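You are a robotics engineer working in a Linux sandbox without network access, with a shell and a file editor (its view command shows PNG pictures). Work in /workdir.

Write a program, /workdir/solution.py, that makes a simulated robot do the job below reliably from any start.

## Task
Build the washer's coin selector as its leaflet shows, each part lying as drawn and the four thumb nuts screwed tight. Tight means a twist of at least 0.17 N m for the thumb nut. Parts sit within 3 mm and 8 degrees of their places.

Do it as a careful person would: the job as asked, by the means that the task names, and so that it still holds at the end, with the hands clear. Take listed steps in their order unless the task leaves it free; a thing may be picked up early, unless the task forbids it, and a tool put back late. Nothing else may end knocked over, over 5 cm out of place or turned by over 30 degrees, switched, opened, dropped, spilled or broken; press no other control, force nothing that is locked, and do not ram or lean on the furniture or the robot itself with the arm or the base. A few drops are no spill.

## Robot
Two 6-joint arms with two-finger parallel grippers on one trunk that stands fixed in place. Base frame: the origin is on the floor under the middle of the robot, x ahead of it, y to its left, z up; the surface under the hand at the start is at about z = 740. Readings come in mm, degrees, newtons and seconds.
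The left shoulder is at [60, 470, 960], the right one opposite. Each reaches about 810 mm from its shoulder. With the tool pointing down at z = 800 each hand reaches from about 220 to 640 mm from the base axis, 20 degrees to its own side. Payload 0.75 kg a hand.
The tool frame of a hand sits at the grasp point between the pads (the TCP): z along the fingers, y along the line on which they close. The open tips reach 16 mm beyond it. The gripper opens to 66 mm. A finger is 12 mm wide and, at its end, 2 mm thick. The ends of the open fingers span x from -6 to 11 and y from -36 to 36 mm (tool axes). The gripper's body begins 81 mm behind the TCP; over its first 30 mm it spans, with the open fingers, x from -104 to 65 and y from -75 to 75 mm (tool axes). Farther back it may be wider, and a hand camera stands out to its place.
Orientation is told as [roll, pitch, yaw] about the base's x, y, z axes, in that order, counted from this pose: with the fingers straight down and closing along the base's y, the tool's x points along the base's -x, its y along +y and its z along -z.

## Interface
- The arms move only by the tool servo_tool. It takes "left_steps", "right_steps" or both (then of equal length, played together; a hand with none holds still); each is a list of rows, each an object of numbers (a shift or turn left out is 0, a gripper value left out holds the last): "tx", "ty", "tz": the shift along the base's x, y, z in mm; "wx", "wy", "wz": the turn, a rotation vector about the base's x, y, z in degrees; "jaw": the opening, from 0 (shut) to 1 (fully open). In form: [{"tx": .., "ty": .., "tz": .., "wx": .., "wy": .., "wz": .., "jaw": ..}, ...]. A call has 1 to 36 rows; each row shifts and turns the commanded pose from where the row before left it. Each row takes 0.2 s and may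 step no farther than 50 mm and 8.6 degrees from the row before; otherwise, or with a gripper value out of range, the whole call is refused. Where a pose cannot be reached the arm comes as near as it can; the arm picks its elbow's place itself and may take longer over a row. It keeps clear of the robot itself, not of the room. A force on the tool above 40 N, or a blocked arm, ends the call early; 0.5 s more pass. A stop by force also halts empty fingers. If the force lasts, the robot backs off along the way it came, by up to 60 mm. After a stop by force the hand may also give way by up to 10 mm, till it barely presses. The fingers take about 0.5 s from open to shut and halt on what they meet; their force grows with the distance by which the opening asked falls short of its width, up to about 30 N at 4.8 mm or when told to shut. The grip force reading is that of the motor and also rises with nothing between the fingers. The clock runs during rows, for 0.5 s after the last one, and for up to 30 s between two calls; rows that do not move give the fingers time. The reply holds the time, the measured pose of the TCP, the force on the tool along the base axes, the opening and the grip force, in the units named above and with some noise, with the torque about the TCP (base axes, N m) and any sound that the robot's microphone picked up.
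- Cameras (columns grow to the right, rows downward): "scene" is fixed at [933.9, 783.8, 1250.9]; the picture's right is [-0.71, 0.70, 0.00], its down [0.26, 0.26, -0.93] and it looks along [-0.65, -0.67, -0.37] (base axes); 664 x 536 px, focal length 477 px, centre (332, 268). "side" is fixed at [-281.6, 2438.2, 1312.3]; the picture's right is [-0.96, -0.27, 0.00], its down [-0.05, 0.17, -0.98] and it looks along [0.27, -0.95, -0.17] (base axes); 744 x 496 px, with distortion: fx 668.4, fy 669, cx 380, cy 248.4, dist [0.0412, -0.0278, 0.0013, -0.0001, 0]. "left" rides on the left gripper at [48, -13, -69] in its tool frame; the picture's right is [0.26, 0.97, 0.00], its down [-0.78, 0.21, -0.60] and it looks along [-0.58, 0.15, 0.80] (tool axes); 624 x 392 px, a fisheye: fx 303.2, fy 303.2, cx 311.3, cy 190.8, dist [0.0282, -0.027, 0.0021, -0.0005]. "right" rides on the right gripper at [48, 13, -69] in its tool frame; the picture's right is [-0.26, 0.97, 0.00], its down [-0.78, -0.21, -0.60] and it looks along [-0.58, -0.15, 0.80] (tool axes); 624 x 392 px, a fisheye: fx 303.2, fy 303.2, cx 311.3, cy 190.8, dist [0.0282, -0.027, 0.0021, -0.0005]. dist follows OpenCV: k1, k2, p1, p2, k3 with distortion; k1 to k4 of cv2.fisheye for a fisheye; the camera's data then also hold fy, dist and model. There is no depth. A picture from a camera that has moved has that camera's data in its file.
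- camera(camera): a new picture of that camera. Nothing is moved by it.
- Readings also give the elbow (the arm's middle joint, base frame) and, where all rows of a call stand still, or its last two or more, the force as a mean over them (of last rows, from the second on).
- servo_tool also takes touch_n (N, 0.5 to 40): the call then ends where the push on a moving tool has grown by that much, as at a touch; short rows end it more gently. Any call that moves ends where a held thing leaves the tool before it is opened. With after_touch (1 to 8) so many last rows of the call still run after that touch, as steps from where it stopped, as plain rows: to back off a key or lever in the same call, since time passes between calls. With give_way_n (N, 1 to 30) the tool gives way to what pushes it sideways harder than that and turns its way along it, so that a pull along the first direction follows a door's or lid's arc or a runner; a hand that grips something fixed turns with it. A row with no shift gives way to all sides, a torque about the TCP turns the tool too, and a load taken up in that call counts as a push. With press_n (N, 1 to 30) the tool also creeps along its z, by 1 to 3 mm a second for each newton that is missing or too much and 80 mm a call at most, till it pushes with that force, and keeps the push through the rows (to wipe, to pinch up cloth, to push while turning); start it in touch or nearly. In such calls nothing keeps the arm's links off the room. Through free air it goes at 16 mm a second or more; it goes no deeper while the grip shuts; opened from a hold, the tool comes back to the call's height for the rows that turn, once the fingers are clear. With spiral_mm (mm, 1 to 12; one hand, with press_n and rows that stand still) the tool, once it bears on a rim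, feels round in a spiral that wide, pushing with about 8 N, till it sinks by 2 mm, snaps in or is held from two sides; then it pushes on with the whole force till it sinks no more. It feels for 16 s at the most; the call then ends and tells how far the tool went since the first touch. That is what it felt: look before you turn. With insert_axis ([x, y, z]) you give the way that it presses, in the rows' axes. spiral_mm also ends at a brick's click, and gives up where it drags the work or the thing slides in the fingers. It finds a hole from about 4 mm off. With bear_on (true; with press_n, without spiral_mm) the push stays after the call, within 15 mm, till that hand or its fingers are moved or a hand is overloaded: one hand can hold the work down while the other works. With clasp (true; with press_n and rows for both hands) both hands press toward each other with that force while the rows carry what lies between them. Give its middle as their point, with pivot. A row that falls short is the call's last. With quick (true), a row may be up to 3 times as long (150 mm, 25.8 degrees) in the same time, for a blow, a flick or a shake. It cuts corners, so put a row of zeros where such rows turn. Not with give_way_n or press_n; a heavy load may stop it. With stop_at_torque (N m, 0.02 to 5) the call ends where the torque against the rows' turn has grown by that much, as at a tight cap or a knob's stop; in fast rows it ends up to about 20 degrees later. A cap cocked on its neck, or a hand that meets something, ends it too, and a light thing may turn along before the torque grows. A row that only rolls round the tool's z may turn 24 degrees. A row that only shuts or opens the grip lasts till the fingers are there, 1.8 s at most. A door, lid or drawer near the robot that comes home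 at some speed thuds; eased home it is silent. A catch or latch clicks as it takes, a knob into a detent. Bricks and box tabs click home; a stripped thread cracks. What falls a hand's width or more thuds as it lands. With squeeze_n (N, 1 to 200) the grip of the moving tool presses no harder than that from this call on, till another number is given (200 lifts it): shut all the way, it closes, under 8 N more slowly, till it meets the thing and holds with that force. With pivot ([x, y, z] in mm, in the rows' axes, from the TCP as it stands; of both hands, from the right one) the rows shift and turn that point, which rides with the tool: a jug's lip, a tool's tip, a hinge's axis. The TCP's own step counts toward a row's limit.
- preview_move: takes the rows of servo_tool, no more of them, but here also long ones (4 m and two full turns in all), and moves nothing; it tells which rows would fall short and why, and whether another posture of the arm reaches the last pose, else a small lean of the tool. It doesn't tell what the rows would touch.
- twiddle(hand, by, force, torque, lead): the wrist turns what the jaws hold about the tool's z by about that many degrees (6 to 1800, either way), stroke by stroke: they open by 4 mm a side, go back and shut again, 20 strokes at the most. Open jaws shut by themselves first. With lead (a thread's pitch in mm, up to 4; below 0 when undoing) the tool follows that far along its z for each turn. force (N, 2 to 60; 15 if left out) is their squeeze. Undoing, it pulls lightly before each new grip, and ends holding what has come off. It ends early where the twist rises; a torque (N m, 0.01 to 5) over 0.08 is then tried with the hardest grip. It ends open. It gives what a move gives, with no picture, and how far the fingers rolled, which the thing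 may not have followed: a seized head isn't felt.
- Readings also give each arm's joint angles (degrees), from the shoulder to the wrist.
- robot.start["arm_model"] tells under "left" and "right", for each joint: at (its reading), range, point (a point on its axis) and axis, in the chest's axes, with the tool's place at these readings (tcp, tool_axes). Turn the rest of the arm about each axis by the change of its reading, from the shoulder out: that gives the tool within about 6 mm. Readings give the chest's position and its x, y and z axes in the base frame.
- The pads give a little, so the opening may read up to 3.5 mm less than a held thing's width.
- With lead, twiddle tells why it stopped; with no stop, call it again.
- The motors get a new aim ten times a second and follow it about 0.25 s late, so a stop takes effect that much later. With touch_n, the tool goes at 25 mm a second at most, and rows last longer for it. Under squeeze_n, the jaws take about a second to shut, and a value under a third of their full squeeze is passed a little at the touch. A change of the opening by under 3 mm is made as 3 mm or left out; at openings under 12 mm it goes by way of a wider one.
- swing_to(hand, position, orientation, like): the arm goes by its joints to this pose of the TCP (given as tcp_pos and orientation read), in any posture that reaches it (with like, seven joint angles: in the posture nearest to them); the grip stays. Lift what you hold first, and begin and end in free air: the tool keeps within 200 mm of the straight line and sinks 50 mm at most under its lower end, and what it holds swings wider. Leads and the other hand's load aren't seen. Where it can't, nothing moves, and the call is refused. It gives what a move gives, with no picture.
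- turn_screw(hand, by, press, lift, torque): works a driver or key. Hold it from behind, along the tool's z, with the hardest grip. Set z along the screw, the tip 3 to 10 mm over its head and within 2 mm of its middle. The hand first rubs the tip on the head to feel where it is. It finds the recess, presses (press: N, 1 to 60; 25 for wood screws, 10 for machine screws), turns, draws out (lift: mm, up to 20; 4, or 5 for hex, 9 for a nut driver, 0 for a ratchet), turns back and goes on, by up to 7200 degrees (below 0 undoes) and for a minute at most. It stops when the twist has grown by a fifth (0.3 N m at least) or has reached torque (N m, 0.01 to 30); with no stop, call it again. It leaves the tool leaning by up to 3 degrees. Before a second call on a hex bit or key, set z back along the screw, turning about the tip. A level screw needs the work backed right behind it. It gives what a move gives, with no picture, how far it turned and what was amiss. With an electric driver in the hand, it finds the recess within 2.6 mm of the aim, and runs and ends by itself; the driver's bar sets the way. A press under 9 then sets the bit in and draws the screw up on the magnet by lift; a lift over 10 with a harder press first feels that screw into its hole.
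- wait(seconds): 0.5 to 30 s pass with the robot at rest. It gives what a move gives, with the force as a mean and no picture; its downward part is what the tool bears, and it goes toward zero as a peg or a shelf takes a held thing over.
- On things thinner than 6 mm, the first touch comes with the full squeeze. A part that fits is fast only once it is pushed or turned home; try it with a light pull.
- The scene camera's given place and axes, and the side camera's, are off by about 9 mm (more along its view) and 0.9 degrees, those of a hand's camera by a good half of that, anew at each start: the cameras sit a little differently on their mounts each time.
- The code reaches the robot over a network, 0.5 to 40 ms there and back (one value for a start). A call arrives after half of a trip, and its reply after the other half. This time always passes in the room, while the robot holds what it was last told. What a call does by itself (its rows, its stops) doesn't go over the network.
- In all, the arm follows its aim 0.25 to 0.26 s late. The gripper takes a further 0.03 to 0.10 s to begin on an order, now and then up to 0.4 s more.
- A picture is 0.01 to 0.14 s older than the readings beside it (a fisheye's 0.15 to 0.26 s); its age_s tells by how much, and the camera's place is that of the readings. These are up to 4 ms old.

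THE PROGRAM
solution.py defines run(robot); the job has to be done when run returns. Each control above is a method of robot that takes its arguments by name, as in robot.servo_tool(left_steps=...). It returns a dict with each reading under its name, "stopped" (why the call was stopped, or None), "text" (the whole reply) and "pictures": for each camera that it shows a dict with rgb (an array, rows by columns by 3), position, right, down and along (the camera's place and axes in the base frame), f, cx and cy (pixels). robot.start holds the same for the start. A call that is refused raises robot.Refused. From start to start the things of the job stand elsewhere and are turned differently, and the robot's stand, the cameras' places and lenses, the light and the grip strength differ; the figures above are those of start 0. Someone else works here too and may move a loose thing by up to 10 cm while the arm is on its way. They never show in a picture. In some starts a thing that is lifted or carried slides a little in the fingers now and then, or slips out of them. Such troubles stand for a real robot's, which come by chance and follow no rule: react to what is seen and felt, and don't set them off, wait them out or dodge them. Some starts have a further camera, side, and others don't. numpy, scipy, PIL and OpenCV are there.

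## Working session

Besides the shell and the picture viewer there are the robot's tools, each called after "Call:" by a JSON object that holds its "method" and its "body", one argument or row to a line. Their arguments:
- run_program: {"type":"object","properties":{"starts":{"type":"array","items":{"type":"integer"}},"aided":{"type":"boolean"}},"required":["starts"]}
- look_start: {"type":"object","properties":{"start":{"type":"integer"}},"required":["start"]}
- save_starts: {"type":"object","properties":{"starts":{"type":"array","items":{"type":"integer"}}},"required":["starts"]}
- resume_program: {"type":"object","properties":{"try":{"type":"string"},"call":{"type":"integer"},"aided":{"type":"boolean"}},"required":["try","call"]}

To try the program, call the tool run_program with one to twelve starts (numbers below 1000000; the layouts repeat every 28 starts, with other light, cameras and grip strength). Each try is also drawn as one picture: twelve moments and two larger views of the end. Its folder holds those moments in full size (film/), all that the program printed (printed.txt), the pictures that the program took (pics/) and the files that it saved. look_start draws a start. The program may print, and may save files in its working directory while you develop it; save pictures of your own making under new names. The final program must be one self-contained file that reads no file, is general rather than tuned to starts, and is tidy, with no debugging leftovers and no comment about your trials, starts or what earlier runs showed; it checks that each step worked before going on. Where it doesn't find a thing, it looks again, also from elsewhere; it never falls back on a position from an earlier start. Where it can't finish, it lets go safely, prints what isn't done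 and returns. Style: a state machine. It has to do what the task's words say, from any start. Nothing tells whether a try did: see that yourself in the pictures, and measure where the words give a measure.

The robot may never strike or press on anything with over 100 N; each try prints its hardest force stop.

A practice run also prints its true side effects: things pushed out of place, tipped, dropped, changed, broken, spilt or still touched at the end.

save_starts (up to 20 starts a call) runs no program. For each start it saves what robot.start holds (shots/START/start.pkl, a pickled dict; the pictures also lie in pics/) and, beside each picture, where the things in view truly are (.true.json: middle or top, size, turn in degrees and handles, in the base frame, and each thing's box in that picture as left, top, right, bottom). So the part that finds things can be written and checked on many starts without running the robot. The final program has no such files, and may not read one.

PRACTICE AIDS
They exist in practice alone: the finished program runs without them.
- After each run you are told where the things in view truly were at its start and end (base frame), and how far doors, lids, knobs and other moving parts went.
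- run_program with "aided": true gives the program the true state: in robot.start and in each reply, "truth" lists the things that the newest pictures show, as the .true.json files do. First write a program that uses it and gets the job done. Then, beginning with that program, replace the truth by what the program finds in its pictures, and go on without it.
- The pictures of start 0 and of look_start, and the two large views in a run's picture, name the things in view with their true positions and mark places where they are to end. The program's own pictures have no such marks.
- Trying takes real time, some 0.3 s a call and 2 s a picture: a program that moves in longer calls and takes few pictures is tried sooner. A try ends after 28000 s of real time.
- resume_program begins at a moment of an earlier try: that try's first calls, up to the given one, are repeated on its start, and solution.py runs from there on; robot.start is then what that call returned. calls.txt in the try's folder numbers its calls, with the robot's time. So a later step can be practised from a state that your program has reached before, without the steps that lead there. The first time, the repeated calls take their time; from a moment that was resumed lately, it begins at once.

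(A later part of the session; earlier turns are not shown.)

```bash
cd /workdir && sed -n 900,1380p solution.py
```

```text
        goal = self.goal_for(T)
        aim = goal + (usual_lead(goal, self.ways) + self.trim) * [0, 1, 1, 1, 1, 1]
        torques = -push * np.degrees(forward(self.shoulder, goal)[1][5]) / 1000
        pushing = aim + torques / self.NEWTON_METRES_PER_DEGREE
        self.play(self.rows_through([aim, pushing, pushing, aim], 2.5))

    def feel_for_hole(self):
        down = reading_pose(self.reply, self.side)[:3, :3] @ self.tool[:3, :3].T @ -EZ
        self.play([{}] * 3, press_n=5, spiral_mm=2.5, insert_axis=down.tolist())

    def set_opening(self, opening):
        self.play([{"jaw": float(np.clip(opening / FULL_OPENING, 0, 1))}])

    def shut(self):
        """Shuts the fingers until they press."""
        for _ in range(3):
            self.set_opening(0)
            if self.reply[self.side + "_finger_force"] > 12:
                break


# ------------------------------------------------------------------------------------------------ calibration

def find_mount(arm, pictures):
    """Finds where the camera sits against the open fingers, from the mean of pictures with various backgrounds."""
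    opening = pictures[0].opening
    mean = Picture({**pictures[0].data, "rgb": np.mean([p.rgb for p in pictures], axis=0, dtype=np.float32)}, arm.given_mount)
    shape = finger_edges(opening)
    points, pixels, normals, _ = mean.trace(shape, np.eye(4))
    cores = mean.project(np.array([3, opening / 2 + 3, -5]) * np.c_[np.ones(len(points)), np.sign(points[:, 1]), np.ones(len(points))])
    outward = 4 * normals * np.sign(((pixels - cores) * normals).sum(1, keepdims=True))
    steps = np.arange(-19.5, 20, 1.5)
    offsets = np.stack(np.meshgrid(steps[3:-3], steps[3:-3], steps), -1).reshape(-1, 3)
    tried = mean.project(points[None, ::2] + offsets[:, None])
    outer, inner = (np.log(mean.colours(tried + k * outward[::2]).max(-1) + 25) for k in (1, -1))
    best = offsets[np.clip(outer - inner, -0.7, 0.7).mean(1).argmax()]
    fit = fit_pose(shape, [mean], pose(t=best), stiffness(0.35, 6), (8, 6, 4, 3, 2), np.eye(4))
    if fit.score > 0.7:
        arm.mount = inverse(fit.T) @ arm.given_mount
    return fit.score > 0.7


def level_grid(frame, us, vs):
    """Points of a frame's level plane, with rows along its first axis and columns along its second."""
    return carry(frame, np.stack(np.meshgrid(us, vs, [0], indexing="ij"), -1)[:, :, 0])


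def top_view(picture, points):
    """The colours at a grid of points, and where the picture shows them."""
    pixels = picture.project(points)
    seen = picture.shows(points.reshape(-1, 3), pixels.reshape(-1, 2))
    return picture.colours(pixels), seen.reshape(points.shape[:2])


def greenness(rgb):
    return (rgb[..., 1] - rgb[..., 0]) / (rgb[..., 1] + rgb[..., 0] + 20)


def guess_plate(picture):
    """The pose of the grey, plate-sized patch in the green mat, with a score from 0 to 1."""
    steps = np.arange(-80, 81) * 4.0
    points = level_grid(pose(t=picture.onto(picture.centre + [0, -70], PLATE_TOP)), steps, steps)
    rgb, seen = top_view(picture, points)
    green = np.clip((greenness(rgb) - 0.02) / 0.06, 0, 1) * seen
    grey = np.clip(3.5 - 10 * np.ptp(rgb, axis=2) / (rgb.max(2) + 20), 0, 1) * (1 - green) * seen
    best = (0.0, np.eye(4))
    grid = level_grid(np.eye(4), steps[45:-45], steps[45:-45])
    for turn in range(-110, -69, 5):
        outside = (np.abs(grid @ spin(turn * EZ))[..., :2] - [97, 67]).max(-1)
        inner, outer = (((outside > low) & (outside < low + 18)).astype(np.float32) for low in (-20, 2))
        shares = [cv2.filter2D(layer.astype(np.float32), -1, ring / ring.sum(), borderType=cv2.BORDER_CONSTANT)
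                  for layer, ring in ((grey - green, inner), (green, outer))]
        score = np.minimum(*shares) + 0.5 * (shares[0] + shares[1])
        if score.max() / 2 > best[0]:
            best = (score.max() / 2, pose(spin(turn * EZ), points[np.unravel_index(score.argmax(), score.shape)]))
    return best


def search_plate(picture, guess, spread, tries):
    """Fits the plate from a rough guess, then from poses scattered round the best so far by `spread` mm."""
    random = np.random.default_rng(0)
    best = Fit(guess)
    for attempt in range(tries):
        scatter = random.normal(size=6) * spread * [0.3, 0.3, 0.3, 0.5, 0.5, 0.8] * (attempt > 0)
        start = picture.best_shift(PLATE, nudged(best.T if attempt % 2 else guess, scatter), int(2 * spread))[1]
        fit = fit_pose(PLATE, [picture], start, stiffness(3, 10), (12, 8, 6, 4, 3, 2))
        best = fit if fit.score > best.score else best
        if best.score > 0.5 and attempt >= 2:
            break
    return best


class Calibration:
    """Learns the plate's pose, and how the true joints and fingers of both arms differ from their readings, from
    sightings of the plate."""

    ARM_SPREAD = [2.0] * 6 + [0.3] * 3 + [1.2] * 3
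    NOISE = np.diag([0.08] * 3 + [0.25] * 3) ** 2

    def __init__(self, arms):
        self.arms, self.sightings, self.plate = arms, [], None
        self.counts = {arm.side: 0 for arm in arms}
        self.state, self.prior_state = np.zeros((2, 6 + 12 * len(arms)))
        self.information = self.prior = np.diag(np.array([0.05, 0.05, 20, 100, 100, 1.0] + self.ARM_SPREAD * len(arms)) ** -2)

    def loosen(self):
        """Allows for the plate having been pushed since it was last seen."""
        covariance = np.linalg.inv(self.information)
        covariance[2:5, 2:5] += np.diag([5.0, 20.0, 20.0]) ** 2
        self.sightings, self.prior_state, self.prior = [], self.state.copy(), np.linalg.inv(covariance)

    def add(self, picture, fit):
        if self.plate is None:
            self.plate = self.first_plate = pose(spin(heading(fit.T[:, 0]) * EZ), [*fit.T[:2, 3], PLATE_TOP])
        self.sightings.append((picture.arm, picture.joints, inverse(picture.tool) @ fit.T,
                               np.linalg.inv(fit.covariance + self.NOISE)))
        self.counts[picture.arm.side] += 1
        for _ in range(3):
            self.improve()

    def improve(self):
        information, gradient = self.prior, self.prior @ (self.state - self.prior_state)
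        for arm, joints, plate_in_tool, weight in self.sightings:
            flange, slopes = forward(arm.shoulder, joints + arm.offsets)
            seen = flange @ arm.flange @ plate_in_tool
            error = step_between(self.plate, seen)
            J, first = np.zeros((6, len(self.state))), 6 + 12 * self.arms.index(arm)
            J[:, :6] = -np.eye(6)
            J[:, first:first + 12] = lever(seen[:3, 3] - flange[:3, 3]) @ np.c_[slopes, np.kron(np.eye(2), flange[:3, :3])]
            if self.counts[arm.side] > 4 and len(self.sightings) > 1:
                weight = weight / (1 + error @ weight @ error / 30)
            information = information + J.T @ weight @ J
            gradient = gradient + J.T @ weight @ error
        self.state, self.information = self.state - np.linalg.solve(information, gradient), information
        self.plate = nudged(self.first_plate, self.state[:6])
        for arm, values in zip(self.arms, self.state[6:].reshape(-1, 12)):
            arm.offsets, arm.flange = values[:6], nudged(np.eye(4), values[6:])


# ------------------------------------------------------------------------------------------------ what is where

class Thing:
    """A part at the pose T. `seat` is its pose on the plate once it has been fitted there. A nut stands `height` over
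    its seat until it is screwed down."""

    def __init__(self, kind, T, score=0.0, seat=None):
        self.kind, self.T, self.score, self.seat = kind, T, score, seat
        self.height, self.is_tight = kind.short_of_seat, False
        self.failed_holds, self.times_laid = [], 0


class Load:
    """A part in the fingers, at the pose T in the tool's frame. `anchor` is that pose as the grip left it."""

    def __init__(self, thing, grip, T):
        self.thing, self.grip, self.T, self.anchor = thing, grip, T, T

    @property
    def corners(self):
        return carry(self.T, self.thing.kind.shape.corners if self.thing.kind is not COVER else body_cloud(COVER)[::3])


@lru_cache(maxsize=None)
def cloud_of(shape_or_solid):
    """Points all over a shape, for finding how near the gripper comes to it."""
    solids = getattr(shape_or_solid, "solids", [shape_or_solid])
    rims = [solid.edges[:, :3] for solid in solids]
    return np.vstack(rims + [(rim[::2] + solid.middle) / 2 + (rim[::2] - solid.middle) * EZ / 2 for rim, solid in zip(rims, solids)])


def sheet_cloud(width, depth, z):
    return np.stack(np.meshgrid(np.linspace(-width / 2, width / 2, 25), np.linspace(-depth / 2, depth / 2, 18), [z]), -1).reshape(-1, 3)


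PLATE_CLOUD = np.vstack([cloud_of(solid) for solid in PLATE_SOLIDS])
COVER_SHEET = sheet_cloud(194, 134, -7.0)


def body_cloud(kind):
    return np.r_[cloud_of(kind.shape), COVER_SHEET] if kind is COVER else cloud_of(kind.shape)


@lru_cache(maxsize=None)
def mass_centre(kind):
    volumes = [ConvexHull(solid.corners).volume for solid in kind.shape.solids]
    return np.average([solid.corners.mean(0) for solid in kind.shape.solids], axis=0, weights=volumes)


def mass_height(kind, ups):
    """How high the centre of mass lies over a level floor when these directions of the part point up."""
    return (ups @ (mass_centre(kind) - kind.shape.corners).T).max(-1)


# A part is not expected to lie with its centre of mass higher than this.
LOW_REST = 13.0


def same_rest(kind, a, b):
    if kind.is_round:
        return any(abs((twin[:3, :3] @ a)[2] - b[2]) < 0.3 for twin in kind.twins)
    return any(angle(twin[:3, :3] @ a, b) < 20 for twin in kind.twins)


@lru_cache(maxsize=None)
def rests_of(kind):
    """The directions in the part that point up when it rests on a level floor, beginning with upright."""
    rests = [EZ]
    if kind in (COVER, ANVIL):
        return rests + [EY] * (kind is ANVIL)
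    around = np.array([spin(EZ * turn) @ [0.1, 0, 1] for turn in range(0, 360, 30)])
    faces = -Solid(kind.shape.corners).planes[:, :3]
    for up in unit(faces[np.argsort(mass_height(kind, faces))]):
        stable = (mass_height(kind, unit(around @ aligning(EZ, up).T)) > mass_height(kind, up)).all()
        if stable and not any(same_rest(kind, up, rest) for rest in rests):
            rests.append(up)
    return rests


def attitudes(kind, up, step):
    """The different turns, about `step` degrees apart, of a part that rests with this direction up."""
    if kind.is_round and abs(up[2]) > 0.9:
        return [aligning(up, EZ)]
    twofold = any(angle(twin[:3, :3] @ up, up) < 1 or kind.is_round for twin in kind.twins[1:])
    span = 180 if twofold else 360
    return [spin(EZ * turn) @ aligning(up, EZ) for turn in np.linspace(0, span, round(span / step), endpoint=False)]


def resting_height(kind, R, floor):
    return floor + (kind.half_height if kind is COVER else -(kind.shape.corners @ R[2]).min())


def nearest_twin(kind, T, like):
    """Among the poses in which the part looks as it does at T, the one that is turned most like `like`."""
    twins = [T @ twin for twin in kind.twins]
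    if kind.is_round:
        twins = [pose(aligning(like[:3, 2], twin[:3, 2]) @ like[:3, :3], T[:3, 3]) for twin in twins]
    return min(twins, key=lambda twin: np.linalg.norm(step_between(like, twin)[:3]))


def pinched(kind, grip, T):
    """The part's pose in the tool's frame after the pads have squared and centred it, from the pose T before."""
    across, middle = T[:3, :3] @ grip.across, carry(T, grip.middle)
    by_flank = kind.is_round and abs(grip.across[2]) < 0.5
    R = aligning(T[:3, 2], T[:3, 2] * [1, 0, 1]) if by_flank else aligning(across, EY * np.sign(across[1]))
    return pose(R @ T[:3, :3], R @ (T[:3, 3] - middle) + middle * [1, 0, 1])


def settled(kind, T, floor):
    """The pose into which a part falls that is let go at T just over a level floor."""
    if kind.is_round:
        ups = [EZ, -EZ, unit(T[2, :3] * [1, 1, 0])]
    else:
        ups = [twin[:3, :3] @ up for up in rests_of(kind) for twin in kind.twins]
    R = aligning(T[:3, :3] @ max(ups, key=lambda up: up @ T[2, :3]), EZ) @ T[:3, :3]
    return pose(R, [*T[:2, 3], resting_height(kind, R, floor)])


def levelled(kind, T):
    """T, with its tilt set right if the part lies nearly as it would on a level floor."""
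    rest = settled(kind, T, 0.0)
    return pose(rest[:3, :3], T[:3, 3]) if np.linalg.norm(step_between(T, rest)[:3]) < 4.5 else T


class World:
    def __init__(self, calibration):
        self.calibration, self.things = calibration, []
        self.mat, self.leaflet = None, None

    @property
    def plate(self):
        return self.calibration.plate

    def pose_of(self, thing):
        return thing.T if thing.seat is None else self.plate @ thing.seat

    def missing(self, kind):
        return len(kind.seats) - sum(thing.kind is kind for thing in self.things)

    def open_seats(self, kind):
        return [seat for seat in kind.seats if not any(thing.seat is seat for thing in self.things)]

    def loose(self, kind):
        return [thing for thing in self.things if thing.kind is kind and thing.seat is None]

    def slack_nuts(self):
        return [thing for thing in self.things if thing.kind is NUT and thing.seat is not None and not thing.is_tight]

    def uncovered(self):
        """The parts that are not under the cover."""
        is_open = bool(self.open_seats(COVER))
        return [thing for thing in self.things if is_open or thing.seat is None or thing.kind in (COVER, NUT)]

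    def when_due(self, thing):
        """The world as it will be when this part's turn has come."""
        later, kinds = copy.copy(self), KINDS[:KINDS.index(thing.kind) + 1]
        later.things = [other for other in self.things if other is thing or other.kind not in kinds]
        later.things += [Thing(kind, None, seat=seat) for kind in kinds for seat in kind.seats]
        return later

    def explains(self, place, within=10.0):
        """Whether a known part lies at this place. A missing cover may lie on top of the fitted ones."""
        clouds = (carry(self.pose_of(thing), body_cloud(thing.kind) if thing.seat is None else cloud_of(thing.kind.shape))
                  for thing in self.uncovered() if thing.seat is None or not self.missing(COVER))
        return any(np.linalg.norm(cloud[:, :2] - place[:2], axis=1).min() < within for cloud in clouds)

    def mat_depth(self, points):
        """How far inside the mat's border the points lie."""
        return (MAT_HALF - np.abs(carry(inverse(self.mat), points)[..., :2])).min(-1)

    def plate_depth(self, points):
        return (np.array([97, 67]) - np.abs(carry(inverse(self.plate), points)[..., :2])).min(-1)

    def outward(self, point):
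        """The level direction in which the mat's nearest border is crossed."""
        uv = carry(inverse(self.mat), point)[:2]
        axis = np.argmin(MAT_HALF - np.abs(uv))
        return self.mat[:3, axis] * np.sign(uv[axis])

    def likeliest_twin(self, kind, T):
        """Among the poses that look like T, one with the top up, or outward as after toppling off the mat."""
        return max((T @ twin for twin in kind.twins), key=lambda twin: twin[:3, 2] @ (EZ + self.outward(T[:3, 3]) / 2))

    def floor(self, points, margin=0.0):
        top = PLATE_TOP + COVER_TOP * (not self.open_seats(COVER))
        return np.where(self.plate_depth(points) > -margin, top, np.where(self.mat_depth(points) > -margin, MAT, TABLE))

    def walls(self):
        """The tall things before and behind the mat, as (shape, pose)."""
        return [(BEAM, np.eye(4)), (BASKET, self.mat)] + ([] if self.leaflet is None else [(LEAFLET, self.leaflet)])

    def wall_gap(self, points):
        return min(shape.distance(carry(inverse(T), points)).min() for shape, T in self.walls())

    def cloud(self, without=None):
        """Points on everything low."""
        parts = [carry(self.plate, PLATE_CLOUD), carry(self.mat, cloud_of(BATTENS))]
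        parts += [carry(self.pose_of(thing), body_cloud(thing.kind)) for thing in self.things if thing is not without]
        return np.vstack(parts)

    def fitted_blockers(self, plate, without=None):
        """The fitted parts on a plate at this pose, as Picture takes things that may hide others."""
        return [(thing.kind.shape, plate @ thing.seat, 0.6) for thing in self.things
                if thing.seat is not None and thing is not without]

    def blockers(self, without=None):
        return [] if self.mat is None else [(MAT_SLAB, self.mat, 0.0)] + self.fitted_blockers(self.plate, without)


# ------------------------------------------------------------------------------------------------ choosing a hold

PAD = np.array([3.3, 0.0, 13.0])
HOVER = 40.0
NO_WAY, LAST_RESORT = 1e3, 120.0
HOLDS_AT_ONCE = 100
# What it costs to stand a toppled part on its head, where that looks the same as on its foot.
UPENDING = 30.0


def lean_of(tools):
    return np.degrees(np.arccos(np.clip(-tools[..., 2, 2], -1, 1)))


def strain(arm, tools, rises=(0.0, 55.0)):
    """For a stack of tool poses: a cost that grows as the arm nears its limits there or straight above."""
    cost = 0.0
    for rise in rises:
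        raised = tools.copy()
        raised[..., 2, 3] += rise
        _, dip, bend, roll, pitch, twist = np.moveaxis(arm.joints_for(raised), -1, 0)
        cost = cost + np.clip((32 - bend) / 4.5, 0, 3) ** 2
        for margin, comfortable in ((-9.2 - dip, 7), (dip + 135, 10), (bend - 18, 18), (150 - bend, 10), (pitch - 15, 14),
                                    (120 - pitch, 8), (110 - np.abs(roll), 40), (168 - np.abs(twist), 15)):
            cost = cost + np.where(margin < 0, NO_WAY, 1.5 * np.clip(1 - margin / comfortable, 0, 1) ** 2)
    return cost


def viewpoint(arm, target, distance, turn=0.0, least_lean=-15):
    """The most upright pose that the arm takes with ease in which the target lies `distance` beyond its TCP."""
    facing = spin(EZ * heading(target - arm.shoulder))
    turns = [facing @ spin(-EY * lean) @ spin(EZ * turn) @ TOOL_DOWN for lean in range(least_lean, 66, 5)]
    tools = np.array([pose(R, target - R @ [-12, 0, distance]) for R in turns])
    return tools[np.argmin(strain(arm, tools, [0.0]) + 0.1 * np.arange(len(tools)))]


def way_up(tool):
    """The steepest way along which open fingers leave a part without sweeping sideways."""
    return unit(EZ - tool[:3, 1] * tool[2, 1])


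def room(world, tool, opening, cloud):
    """How near the fingers come to the cloud, the floor or the walls, or half of how near the gripper's body comes."""
    hand = fingers(round(opening))
    local = carry(inverse(tool), cloud)
    corners, body = carry(tool, hand.corners), carry(tool, GRIPPER_SKIN)
    gaps = [(corners[:, 2] - world.floor(corners, 3)).min() + 1, (body[:, 2] - world.floor(body, 6)).min() / 2,
            world.wall_gap(corners), world.wall_gap(body) / 2]
    if len(local):
        gaps += [hand.distance(local).min(), GRIPPER_BODY.distance(local).min() / 2]
    return float(min(gaps))


def crowding(gap):
    return NO_WAY if gap < 0.5 else 6 * max(0.0, 1 - gap / 4) ** 2


class Hold:
    """A grip with the tool's pose in the part's frame."""

    def __init__(self, grip, tool, cost=0.0):
        self.grip, self.tool, self.cost = grip, tool, cost

    def fits(self, kind):
        """Whether both pads bear on the grip, without the fingers meeting the rest of the part first."""
        local = carry(inverse(self.tool), body_cloud(kind))
        x, y, z = local.T
        on_pad = (z < 14.5) & (np.abs(x - PAD[0]) < 9 - z / 4)
        return (all((on_pad & (side * y > self.grip.width / 2 - 1.2)).any() for side in (1, -1))
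                and fingers(round(self.grip.width + 2)).distance(local).min() > 0.4)


def holds_of(kind, T, fineness=1):
    """The ways to hold a part that lies at T: each level grip, from both sides, with several leans and depths."""
    holds, up = [], T[2, :3]
    for grip in kind.grips:
        if abs(grip.across @ up) > (0.4 if grip.on_corner else 0.6):
            continue
        down = unit(grip.across * (grip.across @ up) - up)
        lifts = [(0.0, 0.0), (2.0, 0.4), (4.0, 1.5)] + [(5.5, 4.0)] * (fineness > 1)
        overshoots = [(8.0, 0.0), (3.0, 12.0)] if grip.on_corner else [(3.0, 0.0)]
        for across, lean in product((grip.across, -grip.across), np.linspace(-50, 50, 20 * fineness + 1)):
            z = spin(across * lean) @ down
            R, ahead = np.c_[np.cross(across, z), across, z], z - down * (z @ down)
            for (lift, lift_cost), (overshoot, risk) in product(lifts, overshoots):
                tool = pose(R, grip.middle + overshoot * ahead - lift * down - R @ PAD)
                holds.append(Hold(grip, tool, grip.cost + lift_cost + risk))
    return holds


def spins_of(kind, T, fineness=1):
    """T, and for a round part the poses that look the same."""
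    return [T @ pose(spin(EZ * turn)) for turn in np.arange(0, 360, 15 / fineness)] if kind.is_round else [T]


def squared(kind, T):
    """T, with a round part that lies on its side turned until its x axis is level."""
    if kind.is_round and abs(T[2, 2]) < 0.75:
        x = unit(np.cross(T[:3, 2], EZ))
        return pose(np.c_[x, np.cross(T[:3, 2], x), T[:3, 2]], T[:3, 3])
    return T


def swung(poses, vectors, pivots):
    """A stack of poses, each turned by its rotation vector about its pivot."""
    R = Rotation.from_rotvec(vectors.reshape(-1, 3), degrees=True).as_matrix().reshape(vectors.shape + (3,))
    result = poses.copy()
    result[..., :3, :3] = R @ poses[..., :3, :3]
    result[..., :3, 3] = np.einsum("...ij,...j->...i", R, poses[..., :3, 3] - pivots) + pivots
    return result


class Stance:
    """One end of a move: the tool's pose, and the opening with which the fingers come or go."""

    def __init__(self, tool, opening, cost):
        self.tool, self.opening, self.cost = tool, opening, cost


class Site:
    """One end of a move: for each hold, the tool poses that serve there and what they cost."""

    def __init__(self, world, arm, cloud, holds, tools, costs, gaps, is_seat=False):
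        self.world, self.cloud, self.holds, self.gaps, self.is_seat = world, cloud, holds, gaps, is_seat
        self.tools = tools.reshape(len(holds), -1, 4, 4)
        self.costs = np.broadcast_to(costs, tools.shape[:-2]).reshape(len(holds), -1).astype(float)
        self.costs[self.tools[..., 2, 2] > -0.5] = NO_WAY
        useful = self.costs < NO_WAY
        self.costs[useful] += strain(arm, self.tools[useful]) + (lean_of(self.tools[useful]) / 22) ** 2
        self.least = self.costs.min(1)

    def best(self, index, ceiling, tries=12):
        """The cheapest stance for a hold once the room round the gripper is counted, if it costs under ceiling."""
```

```bash
cd /workdir && sed -n 1380,1850p solution.py
```

```text
        """The cheapest stance for a hold once the room round the gripper is counted, if it costs under ceiling."""
        found, tools, width = None, self.tools[index], self.holds[index].grip.width
        corners = np.r_[GRIPPER_BODY.corners, fingers(round(width + min(self.gaps))).corners]
        lowest = (tools[:, 2, :3] @ corners.T).min(1) + tools[:, 2, 3]
        costs = self.costs[index] + NO_WAY * (lowest < self.world.floor(tools[:, :3, 3], -15) - 0.5)
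        for variant in np.argsort(costs)[:tries]:
            cost, tool = costs[variant], tools[variant]
            for extra, gap in enumerate(self.gaps):
                if cost + 0.7 * extra >= ceiling:
                    break
                opening = min(width + gap, FULL_OPENING)
                near = self.cloud[np.abs(self.cloud[:, :2] - tool[:2, 3]).max(1) < (190 if lean_of(tool) > 25 else 70)]
                free = room(self.world, tool, opening, near)
                if self.is_seat:
                    free = min(free, room(self.world, shifted(tool, 1.5 * EZ), width, near))
                total = cost + 0.7 * extra + crowding(free)
                if total < ceiling:
                    found, ceiling = Stance(tool, opening, total), total
        return found


def tools_for(holds, poses):
    return np.array(poses)[None] @ np.array([hold.tool for hold in holds])[:, None]


def pick_site(world, arm, thing, holds, T, fineness=1):
    """The tool may come askew, tipped or turned about the upright, since the pads square the part as they shut."""
    is_upright = abs(T[2, 2]) >= 0.75
    tools = tools_for(holds, spins_of(thing.kind, T, fineness) if is_upright else [T])
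    if thing.kind.is_round and is_upright:
        errors = [(0, 0)] + [(-5, 0), (5, 0)] * (fineness > 1)
    else:
        errors = list(product(range(-12, 13, 4), np.linspace(-40, 40, 10 * fineness + 1)))
    pads, axes = tools[..., :3, 3] + tools[..., :3, :3] @ PAD, unit(np.cross(tools[..., :3, 1], EZ))
    tools = np.stack([swung(swung(tools, axes * tip, pads), 0 * axes + EZ * skew, pads) for tip, skew in errors], 2)
    costs = np.abs(errors) @ [0.4, 1.2 if thing.kind is PARTING_WEDGE else 0.35]
    return Site(world, arm, world.cloud(), holds, tools, costs, (18, 13, 9, 28))


def seat_site(world, arm, thing, holds, seat):
    kind = thing.kind
    poses = [T for twin in kind.twins for T in spins_of(kind, world.plate @ seat @ twin)]
    return Site(world, arm, world.cloud(without=thing), holds, tools_for(holds, poses), 0.0, (8, 5), True)


def floor_site(world, arm, thing, holds, poses, costs):
    """The part may be let go aslant, if that leaves the tool more upright and the part falls into its rest."""
    kind, poses = thing.kind, np.array(poses)
    tools = tools_for(holds, poses)
    axes = unit(np.cross(tools[..., :3, 2], -EZ))
    all_tools, all_costs = [], []
    for slant in [0] if kind is COVER else [0, 12, 24, 31, 38]:
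        ups = [np.einsum("pji,hpj->hpi", poses[:, :3, :3], EZ * np.cos(a) - np.cross(axes, EZ) * np.sin(a))
               for a in np.radians([slant, slant + 7, slant + 9])]
        heights = [mass_height(kind, up) for up in ups]
        slanted = swung(tools, axes * slant, carry_each(poses, mass_centre(kind)))
        slanted[..., 2, 3] += heights[0] - mass_height(kind, poses[:, 2, :3])
        all_tools.append(slanted)
        all_costs.append(costs + 0.7 * (slant / 12) ** 2 + NO_WAY * (slant > 0) * ((heights[2] < heights[1]) | (lean_of(tools) < slant)))
    return Site(world, arm, world.cloud(without=thing), holds, np.stack(all_tools, 2), np.stack(all_costs, 2), (8, 5))


def carry_each(poses, point):
    return poses[..., :3, :3] @ point + poses[..., :3, 3]


class Move:
    def __init__(self, arm, hold, pick, place, to_seat):
        self.arm, self.hold, self.pick, self.place, self.to_seat = arm, hold, pick, place, to_seat
        self.cost = hold.cost + pick.cost + place.cost


def cheapest_move(world, arms, thing, place_site, to_seat, ceiling, fineness=1):
    """The cheapest way to take the thing from where it lies to place_site(arm, holds), or None."""
    T = squared(thing.kind, thing.T)
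    all_holds, best = holds_of(thing.kind, T, fineness), None
    for hold in all_holds:
        hold.cost += sum(2 + 3 * (angle(failed.tool[:3, 2], hold.tool[:3, 2]) < 12)
                         for failed in thing.failed_holds if failed.grip is hold.grip)
    all_holds.sort(key=lambda hold: hold.cost + (lean_of(T @ hold.tool) / 22) ** 2)
    for first, arm in product(range(0, len(all_holds), HOLDS_AT_ONCE), arms):
        holds = [hold for hold in all_holds[first:first + HOLDS_AT_ONCE] if hold.cost < ceiling]
        source = holds and pick_site(world, arm, thing, holds, T, fineness)
        own = holds and source.least + [hold.cost for hold in holds]
        usable = [index for index, cost in enumerate(own) if cost < ceiling]
        if not usable:
            continue
        target = place_site(arm, [holds[index] for index in usable])
        for k in np.argsort(own[usable] + target.least):
            index, hold = usable[k], holds[usable[k]]
            if own[index] + target.least[k] >= ceiling:
                break
            pick = hold.fits(thing.kind) and source.best(index, ceiling - hold.cost - target.least[k], 12 * fineness)
            place = pick and target.best(k, ceiling - hold.cost - pick.cost)
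            if place:
                best = Move(arm, hold, pick, place, to_seat)
                ceiling = best.cost
    return best


def free_spots(world, arms, thing):
    """Clear places on the mat for setting a part down: two that both arms reach, and two that suit each arm."""
    kind = thing.kind
    points = level_grid(world.mat, np.arange(-420, 421, 10), np.arange(-145, 141, 10)).reshape(-1, 3)
    cloud = world.cloud(without=thing)[:, :2]
    if kind is COVER:
        clear = cKDTree(cloud / [67, 97]).query(points[:, :2] / [67, 97], p=np.inf)[0] * 67 - 60
    else:
        clear = np.minimum(cKDTree(cloud).query(points[:, :2])[0], world.mat_depth(points) + 8) - kind.shape.reach
    cramped = np.where(clear < 12, NO_WAY, 6 * np.clip(1 - clear / 60, 0, 1) ** 2)
    reaches = np.array([np.linalg.norm((points - arm.shoulder)[:, :2], axis=1) for arm in arms])
    spots = []
    for cost in [np.clip(reaches.max(0) - 560, 0, None) / 25, *(np.abs(reaches - 380) / 60)]:
        cost = cost + cramped
        for _ in range(2):
            if cost.min() < NO_WAY:
                spots.append(points[cost.argmin()])
                cost = cost + NO_WAY * (np.linalg.norm(points - spots[-1], axis=1) < 70)
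    return spots


def onward_costs(world, arms, thing, poses, seat):
    """For upright poses of the part on the mat: what it costs to take it from each to its seat."""
    holds, costs = holds_of(thing.kind, poses[0]), np.full(len(poses), 25.0)
    for arm in arms:
        target = seat_site(world, arm, thing, holds, seat)
        least = target.least + [hold.cost for hold in holds]
        for index in np.argsort(least)[:40]:
            place = least[index] < 25 and holds[index].fits(thing.kind) and target.best(index, 25)
            if place:
                tools = tools_for([holds[index]], [T for upright in poses for T in spins_of(thing.kind, upright)])[0]
                picks = (strain(arm, tools) + (lean_of(tools) / 22) ** 2).reshape(len(poses), -1).min(1)
                costs = np.minimum(costs, picks + place.cost + holds[index].cost)
    return costs


def resting_places(world, arms, thing, seat):
    """Poses in which the part may be set down on its way to the seat, and what the rest of the way costs from each."""
    kind, spots = thing.kind, free_spots(world, arms, thing)
    turns = (0, 180) if kind is COVER else range(0, 360, 30)

    def laid(up):
        return [pose(R, [*spot[:2], resting_height(kind, R, MAT)])
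                for spot in spots for R in (spin(EZ * (turn + heading(world.mat[:, 0]))) @ aligning(up, EZ) for turn in turns)]

    if not spots:
        return [], []
    upright = laid(EZ)
    onward = onward_costs(world, arms, thing, upright, seat)
    flips = [twin for twin in kind.twins if twin[2, 2] < 0][:1]
    poses = upright + [T @ flip for flip in flips for T in upright]
    costs = list(onward) + list(onward + UPENDING * (abs(thing.T[2, 2]) < 0.75)) * len(flips)
    if max((twin[:3, :3] @ thing.T[2, :3])[2] for twin in kind.twins) < 0.75:
        lies = squared(kind, thing.T)[2, :3]
        ups = [lies] if kind.is_round and abs(lies[2]) < 0.75 else \
            [EY, -EY] if kind.is_round else [twin[:3, :3] @ up for up in rests_of(kind)[1:] for twin in kind.twins]
        for up in ups:
            if abs(up[2]) < 0.5 and mass_height(kind, up) < LOW_REST:
                poses += laid(up)
                costs += [onward.min() + 14 + 12 * thing.times_laid] * len(upright)
    return poses, np.array(costs)


def plan_relay(world, arms, thing, relay_cost=0.0, ceiling=LAST_RESORT, seat=None):
    """The move that takes the thing to a place on the mat from which it gets to a seat most easily, or None. If it is
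    the last resort and hard to find, more holds are tried."""
    poses, costs = resting_places(world, arms, thing, world.open_seats(thing.kind)[0] if seat is None else seat)

    def search(fineness, ceiling):
        return cheapest_move(world, arms, thing, lambda arm, holds: floor_site(world, arm, thing, holds, poses, costs + relay_cost),
                             False, ceiling, fineness)

    move = search(1, ceiling) if poses else None
    if poses and ceiling == LAST_RESORT and (not move or move.hold.cost + move.pick.cost > 15):
        return search(3, move.cost if move else ceiling) or move
    return move


def plan_move(world, arms, thing, seat, relay_cost=5.0):
    """The next move of the thing: to its seat, or onto the mat where it then lies better. None if there is no way."""
    direct = None
    if abs(thing.T[2, 2]) > 0.993 and (thing.T[2, 2] > 0 or any(twin[2, 2] < 0 for twin in thing.kind.twins)):
        direct = cheapest_move(world, arms, thing, lambda arm, holds: seat_site(world, arm, thing, holds, seat), True, 40)
    if direct and direct.cost < relay_cost + 2:
        return direct
    return plan_relay(world, arms, thing, relay_cost, direct.cost if direct else LAST_RESORT, seat) or direct


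def gets_hemmed_in(world, arms, thing):
    """Whether a part beside the plate will be much harder to pick up when its turn has come than it is now."""
    def cost(world):
        T = squared(thing.kind, thing.T)
        move = cheapest_move(world, arms, thing, lambda arm, holds: pick_site(world, arm, thing, holds, T), False, LAST_RESORT)
        return move.cost if move else NO_WAY

    return world.plate_depth(thing.T[:3, 3]) > -130 and cost(world.when_due(thing)) > min(cost(world) + 8, LAST_RESORT)


class Stroke:
    """A way to turn a nut: the arm, its tool's first pose in the plate's frame, and how far it turns from there."""

    OPENING = 42.0

    def __init__(self, arm, tool, span):
        self.arm, self.tool, self.span = arm, tool, span


def plan_stroke(world, arms, nut):
    """The longest stroke round a nut on its stud, or None. Far from the shoulder, the tool leans all along it."""
    middle, cloud = carry(world.pose_of(nut), NUT.grips[0].middle), world.cloud(without=nut)
    strokes = []
    for arm in arms:
        for lean in (0, 12, 18, 24, 30, 35):
            turns = [spin(EZ * (heading(middle - arm.shoulder) + turn)) @ spin(-EY * lean) @ TOOL_DOWN for turn in range(144, -145, -8)]
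            tools = np.array([pose(R, middle - R @ PAD) for R in turns])
            easy = strain(arm, tools, (0.0, 35.0)) < 4.5
            easy[easy] = [room(world, tool, Stroke.OPENING, cloud) > 2.5 for tool in tools[easy]]
            runs = [np.r_[easy[first:], False].argmin() for first in range(len(tools))]
            if max(runs) > 3:
                strokes.append(Stroke(arm, inverse(world.plate) @ tools[np.argmax(runs)], 8 * (max(runs) - 1)))
    return max(strokes, key=lambda stroke: stroke.span - lean_of(stroke.tool), default=None)


def pairings(world, arms, kind):
    """Pairs of a loose part and an open seat, beginning with those that share out the parts best."""
    things, seats = world.loose(kind), world.open_seats(kind)

    def stretch(arm, T):
        return max(0.0, np.linalg.norm((T[:3, 3] - arm.shoulder)[:2]) - 500) ** 2

    costs = np.array([[min(stretch(arm, thing.T) + stretch(arm, world.plate @ seat) for arm in arms) for seat in seats]
                      for thing in things]).reshape(len(things), len(seats))
    best = list(zip(*linear_sum_assignment(costs)))
    return [(things[i], seats[j]) for i, j in sorted(np.ndindex(costs.shape), key=lambda pair: (pair not in best, costs[pair]))]


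# ------------------------------------------------------------------------------------------------ finding things

def green_picture(picture):
    """The picture with nothing in it but the borders of green areas."""
    green = np.clip(greenness(picture.smooth) / 0.08, -1, 1)[..., None] * np.full(3, 60.0) + 128
    return Picture({**picture.data, "rgb": np.uint8(green)}, picture.camera, picture.blockers)


def find_mat(plate, pictures):
    """The mat's pose, from pictures that show all of it. It is looked for round the plate."""
    views, prior = [green_picture(picture) for picture in pictures], stiffness([0.02, 0.02, 2], [15, 15, 0.1])
    guesses = (plate @ pose(t=(0, v, MAT - PLATE_TOP)) for v in (-70, -35, 0))
    best = max((fit_pose(MAT_GREEN, views, guess, prior, (24, 16, 10, 6, 4)) for guess in guesses), key=lambda fit: fit.score)
    return best.T if best.score > 0.2 else None


def find_leaflet(mat, pictures):
    """The pose of the leaflet on its easel behind the mat, or None."""
    guesses = [mat @ pose(spin(turn * EZ) @ spin(LEAFLET_SLOPE * EX), (u, 235, -7))
               for u in range(-200, 201, 40) for turn in (-5, 0, 5)]
    prior = stiffness([0.1, 0.1, 4], [20, 20, 0.5])
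    best = max((fit_pose(LEAFLET, pictures, guess, prior, (28, 16, 8, 4, 2)) for guess in guesses), key=lambda fit: fit.score)
    return best.T if best.score > 0.25 else None


CELL = 1.5
BENCH_US, BENCH_VS = np.arange(-560, 560, CELL), np.arange(-203, 275, CELL)


def colour_gap(rgb, ground):
    """How much colours differ from a ground colour, in hue and in brightness; 1 is a clear difference."""
    ratio = np.log((rgb + 25) / (ground + 25.0))
    light = ratio.mean(-1, keepdims=True)
    return np.linalg.norm(ratio - light, axis=-1) / 0.12, np.abs(light[..., 0]) / 0.35


def oddness(rgb, on_green):
    """From 0 to 1: how much each colour of a top view differs from its surroundings, unless it runs on in a line."""
    image = np.uint8(np.clip(rgb, 0, 255))
    grounds = [cv2.medianBlur(image, 35)]
    for axis in (0, 1):
        index = np.clip(np.arange(0, image.shape[axis], 3) + np.arange(-56, 57, 7)[:, None], 0, image.shape[axis] - 1)
        grounds.append(cv2.resize(np.median(np.take(image, index, axis), axis), image.shape[1::-1]))
    odd = np.min([np.hypot(*colour_gap(rgb, ground)) for ground in grounds], axis=0)
    if on_green.sum() > 2000:
        unlike_mat = 1.3 * colour_gap(rgb, np.median(rgb[on_green], axis=0))[0]
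        odd = np.where(on_green, np.maximum(np.minimum(odd, unlike_mat), np.minimum(unlike_mat, 1 - greenness(rgb) / 0.04)), odd)
    return odd ** 4 / (1 + odd ** 4)


def odd_map(world, pictures, with_plate):
    """The bench's grid of points, and how odd they look in the pictures that show them best."""
    points = level_grid(shifted(world.mat, 3 * EZ), BENCH_US, BENCH_VS)
    on_plate = world.plate_depth(points) > 0
    points[on_plate, 2] = world.floor(points[on_plate]) + (7 if with_plate else 0)
    green = (world.mat_depth(points) > 10) & ~on_plate
    total, weights = np.zeros(green.shape), np.full(green.shape, 1e-9)
    fixed = [(shape, T, 3.0) for shape, T in world.walls()] + [(BATTENS, world.mat, 3.0), (PLATE_BLOCK, world.plate, 4.0)]
    for picture in pictures:
        foot = carry(inverse(world.mat), picture.eye)
        window = np.ix_(np.abs(BENCH_US - foot[0]) < 240, np.abs(BENCH_VS - foot[1]) < 280)
        rgb, seen = top_view(picture.placed(picture.camera, picture.blockers + fixed), points[window])
        weight = seen * (200 / np.linalg.norm(points[window] - picture.eye, axis=2)) ** 8
        total[window] += oddness(rgb, seen & green[window]) * weight
        weights[window] += weight
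    return points, total / weights * (weights > 0.003)


def odd_places(points, odd):
    """The middles of the odd patches, the oddest first."""
    solid = cv2.morphologyEx(cv2.GaussianBlur(odd, (0, 0), 1.5), cv2.MORPH_OPEN, np.ones((4, 4)))
    places = []
    while solid.max() > 0.22 and len(places) < 60:
        peak = np.unravel_index(solid.argmax(), solid.shape)
        labels = cv2.connectedComponents(np.uint8(solid > 0.5 * solid[peak]))[1]
        patch = (labels == labels[peak]) & (np.linalg.norm(points - points[peak], axis=2) < 70)
        places.append(points[patch].mean(0))
        solid[cv2.dilate(np.uint8(patch), np.ones((7, 7))) > 0] = 0
    return places


def along_ray(picture, T, z):
    """T, slid along the camera's line of sight to the height z."""
    way = T[:3, 3] - picture.eye
    return pose(T[:3, :3], picture.eye + way * (z - picture.eye[2]) / way[2])


def supports(world, kind, place, upright):
    """The floors that a part at this place may rest on, each with a tilt that an edge under it may give it."""
    level = np.eye(3)
    if kind is COVER:
        return [(floor, level) for floor in ((PLATE_TOP + 16, PLATE_TOP + STUD_TOP - 2) if world.plate_depth(place) > 0 else (MAT + 14, MAT))]
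    depth, hinge_line = world.mat_depth(place), np.cross(EZ, world.outward(place))
    found = [(MAT, level)] * int(depth > -9) + [(TABLE, level)] * int(depth < 3)
    if upright and -kind.shape.reach - 3 < depth < 8:
        found += [(TABLE, spin(hinge_line * tilt)) for tilt in (16, 30)]
    depth = world.plate_depth(place)
    if depth > -kind.shape.reach:
        top = float(world.floor(place, kind.shape.reach))
        tilts = [spin(spin(EZ * turn) @ EX * 22) for turn in range(0, 360, 60)]
        found = found * int(depth < 3) + [(top, level)] + [(top if depth > 0 else MAT, tilt) for tilt in tilts]
    return found


def candidates(world, kind, picture, place, span_mm, rests):
    """Poses of a part of this kind near the place that match the picture, the best first, as (score, pose)."""
    span = int(span_mm * picture.focal[0] / np.linalg.norm(place - picture.eye))
    found = []
    for up in rests:
        for floor, tilt in supports(world, kind, place, up[2] > 0.99):
            for R in attitudes(kind, up, min(15, 190 / kind.shape.reach)):
                z = resting_height(kind, tilt @ R, floor)
                score, T = picture.best_shift(kind.shape, along_ray(picture, pose(tilt @ R, place), z), span)
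                found.append((score, along_ray(picture, T, z)))
    return sorted(found, key=lambda entry: -entry[0])


def lying_prior(world, kind, T):
    """How far a part's pose may be from one that is guessed from its support."""
    at_edge = abs(world.mat_depth(T[:3, 3]) + kind.shape.reach / 2) < kind.shape.reach / 2 + 8
    if at_edge or world.plate_depth(T[:3, 3]) > -kind.shape.reach and kind is not COVER:
        return stiffness([5, 5, 8], [10, 10, 2])
    return stiffness([0.6, 0.6, 8], [10, 10, 1.2])


def refit(world, kind, picture, T, span_mm):
    """Fits the part to a picture, from a pose that may be off sideways by span_mm."""
    span = int(span_mm * picture.focal[0] / np.linalg.norm(T[:3, 3] - picture.eye))
    T = along_ray(picture, picture.best_shift(kind.shape, T, span)[1], T[2, 3])
    fits = [fit_pose(kind.shape, [picture], T @ like, lying_prior(world, kind, T), (4, 3, 2)) for like in kind.lookalikes]
    return max(fits, key=lambda fit: fit.score)


def best_views(pictures, place, count):
    """The pictures that show the place and its surroundings from nearest."""
    around = np.r_[place[:2], max(place[2], MAT + 3)] + 14 * np.array([0 * EX, EX, -EX, EY, -EY])
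    clear = [picture for picture in pictures if picture.shows(around).all()]
    return sorted(clear, key=lambda picture: np.linalg.norm(picture.eye - place))[:count]


def tinted(tint, colours):
    """The share of the colours that have the tint. Those that glare may have paled count less."""
    hue, saturation, value = cv2.cvtColor(np.float32(colours).reshape(1, -1, 3) / 255, cv2.COLOR_RGB2HSV)[0].T
    hue, saturation_fits, value_fits = ((x >= low) & (x <= high + 0.01)
                                        for x, (low, high) in zip(((hue + 90) % 360 - 90, saturation, value), tint))
    hue |= saturation < 0.13
    paled = (value > 0.6) & (saturation < 0.5) & (hue & (value < 0.85) if tint in (DARK, WHITE, STEEL) else hue | (value > 0.97))
    return float(np.maximum(hue & saturation_fits & value_fits, 0.45 * paled).mean())


def likeness(kind, picture, fit):
    """From 0 to 1: how much what the picture shows at the fitted pose looks like such a part."""
    inner = carry(fit.T, np.vstack([(cloud_of(solid)[::3] - solid.middle) * 0.7 + solid.middle for solid in kind.shape.solids]))
    inner = inner[picture.shows(inner) & (inner[:, 2] > fit.T[2, 3] + 3 if kind.shape.is_polished else True)]
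    if len(inner) < 5:
        return 0.0
    share = tinted(kind.tint, picture.colours(picture.project(inner)))
    if kind is SWITCH:
        button = picture.project(carry(fit.T, (cloud_of(kind.shape.solids[1]) - [-8, 8, 0]) * 0.6 + [-8, 8.5, 0]))
        share = min(share, 0.45) + min(tinted(RED, picture.colours(button)), 0.3) / 2
    shows_faint_collar = kind is NUT and fit.T[2, 2] < -0.5
    return (fit.score + fit.weakest) / 2 * min(1.0, 0.4 + share) * (1.13 if shows_faint_collar else 1.0)


def recognise(world, kind, views, place, span_mm=14):
    """The likeliest part of this kind near the place."""
    def best_among(rests):
        best = Thing(kind, pose(t=place))
        for _, T in candidates(world, kind, views[0], place, span_mm, rests)[:4]:
            fit = refit(world, kind, views[0], T, 1)
            score = likeness(kind, views[0], fit)
            best = Thing(kind, fit.T, score) if score > best.score else best
        others = [likeness(kind, view, refit(world, kind, view, best.T, 8)) for view in views[1:]]
        best.score = np.mean(sorted([best.score, *others])[-2:])
        return best

    upright = best_among([EZ])
    tipped = [up for up in rests_of(kind)[1:] if mass_height(kind, up) < LOW_REST]
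    if not tipped or upright.score > 0.62 and world.mat_depth(place) > 10:
        return upright
    other = best_among(tipped)
    other.score -= 0.06
    return max(upright, other, key=lambda thing: thing.score)


def find_again(world, thing, picture):
    """The part near its known pose. That pose is preferred to other ways of lying which look much the same."""
    def near(T, handicap=0.0):
        fit = refit(world, thing.kind, picture, T, 12)
        return Thing(thing.kind, fit.T, likeness(thing.kind, picture, fit) - handicap)

    same = max([near(thing.T)] + [near(thing.T @ over, 0.03) for over in thing.kind.turnovers], key=lambda found: found.score)
    if same.score > 0.62:
        return same
    other = recognise(world, thing.kind, [picture], thing.T[:3, 3])
    return other if other.score > same.score + 0.07 else same


def find_at_seat(world, thing, pictures):
    """A fitted part, from pictures that are told in the plate's frame: in its seat, hanging over it, cocked on its
    pocket's rim or on some of the studs, or upside down."""
    kind, seat = thing.kind, thing.seat
    others = world.fitted_blockers(np.eye(4), without=thing) + [(POCKETS, np.eye(4), 2.0)]
    views = [picture.placed(picture.camera, picture.blockers + others) for picture in pictures]
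    rises = {0.0, kind.short_of_seat or 4.0, kind.catch}
    starts, prior = [(shifted(seat, rise * EZ), 0.04 * (rise <= kind.short_of_seat)) for rise in rises], stiffness(3, 2.5)
    if kind.catch == POCKET_TOP:
        cocked = (turned(seat, spin(EZ * turn) @ EX * 14, seat[:3, 3] - 3 * EZ) for turn in range(0, 360, 45))
        starts, prior = starts + [(shifted(T, 2 * EZ), 0.0) for T in cocked], stiffness(1, 0.6)
    if kind is COVER:
        hanging = shifted(seat, (kind.catch - 2) * EZ)
        starts += [(along_ray(view, view.best_shift(kind.shape, hanging, 40)[1], hanging[2, 3]), 0.0) for view in views]
        for u, v in STUDS + [(83, 0), (-83, 0), (0, 53), (0, -53)]:
            tilt = np.degrees((kind.catch - 2) / 2 / np.hypot(u, v))
            starts.append((turned(seat, tilt * unit(np.cross(EZ, [u, v, 0])), seat[:3, 3] + [u, v, -11]), 0.0))
    starts += [(T @ over, 0.0) for T, _ in starts for over in kind.turnovers]
    finds = []
    for start, bonus in starts:
        fit = fit_pose(kind.shape, views, start, prior, (5, 3, 2))
        share = np.median([likeness(kind, view, Fit(fit.T, 1.0, 1.0)) for view in views])
        finds.append(Thing(kind, fit.T, fit.score * share + bonus))
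    return max(finds, key=lambda found: found.score)


def is_home(thing, found):
    step = step_between(thing.seat, found.T)
    return (found.score > 0.3 and np.linalg.norm(step[:3]) < 7 and np.linalg.norm(step[3:5]) < 2.8
            and -4 < step[5] < 2.3 + (0 if thing.is_tight else thing.kind.short_of_seat))


def overlap(world, a, b, gap=0.0):
    """Whether two parts come nearer to each other than the gap."""
    A, B = world.pose_of(a), world.pose_of(b)
    return np.linalg.norm(A[:3, 3] - B[:3, 3]) < a.kind.shape.reach + b.kind.shape.reach + gap and \
        a.kind.shape.distance(carry(inverse(A) @ B, cloud_of(b.kind.shape))).min() < gap
```

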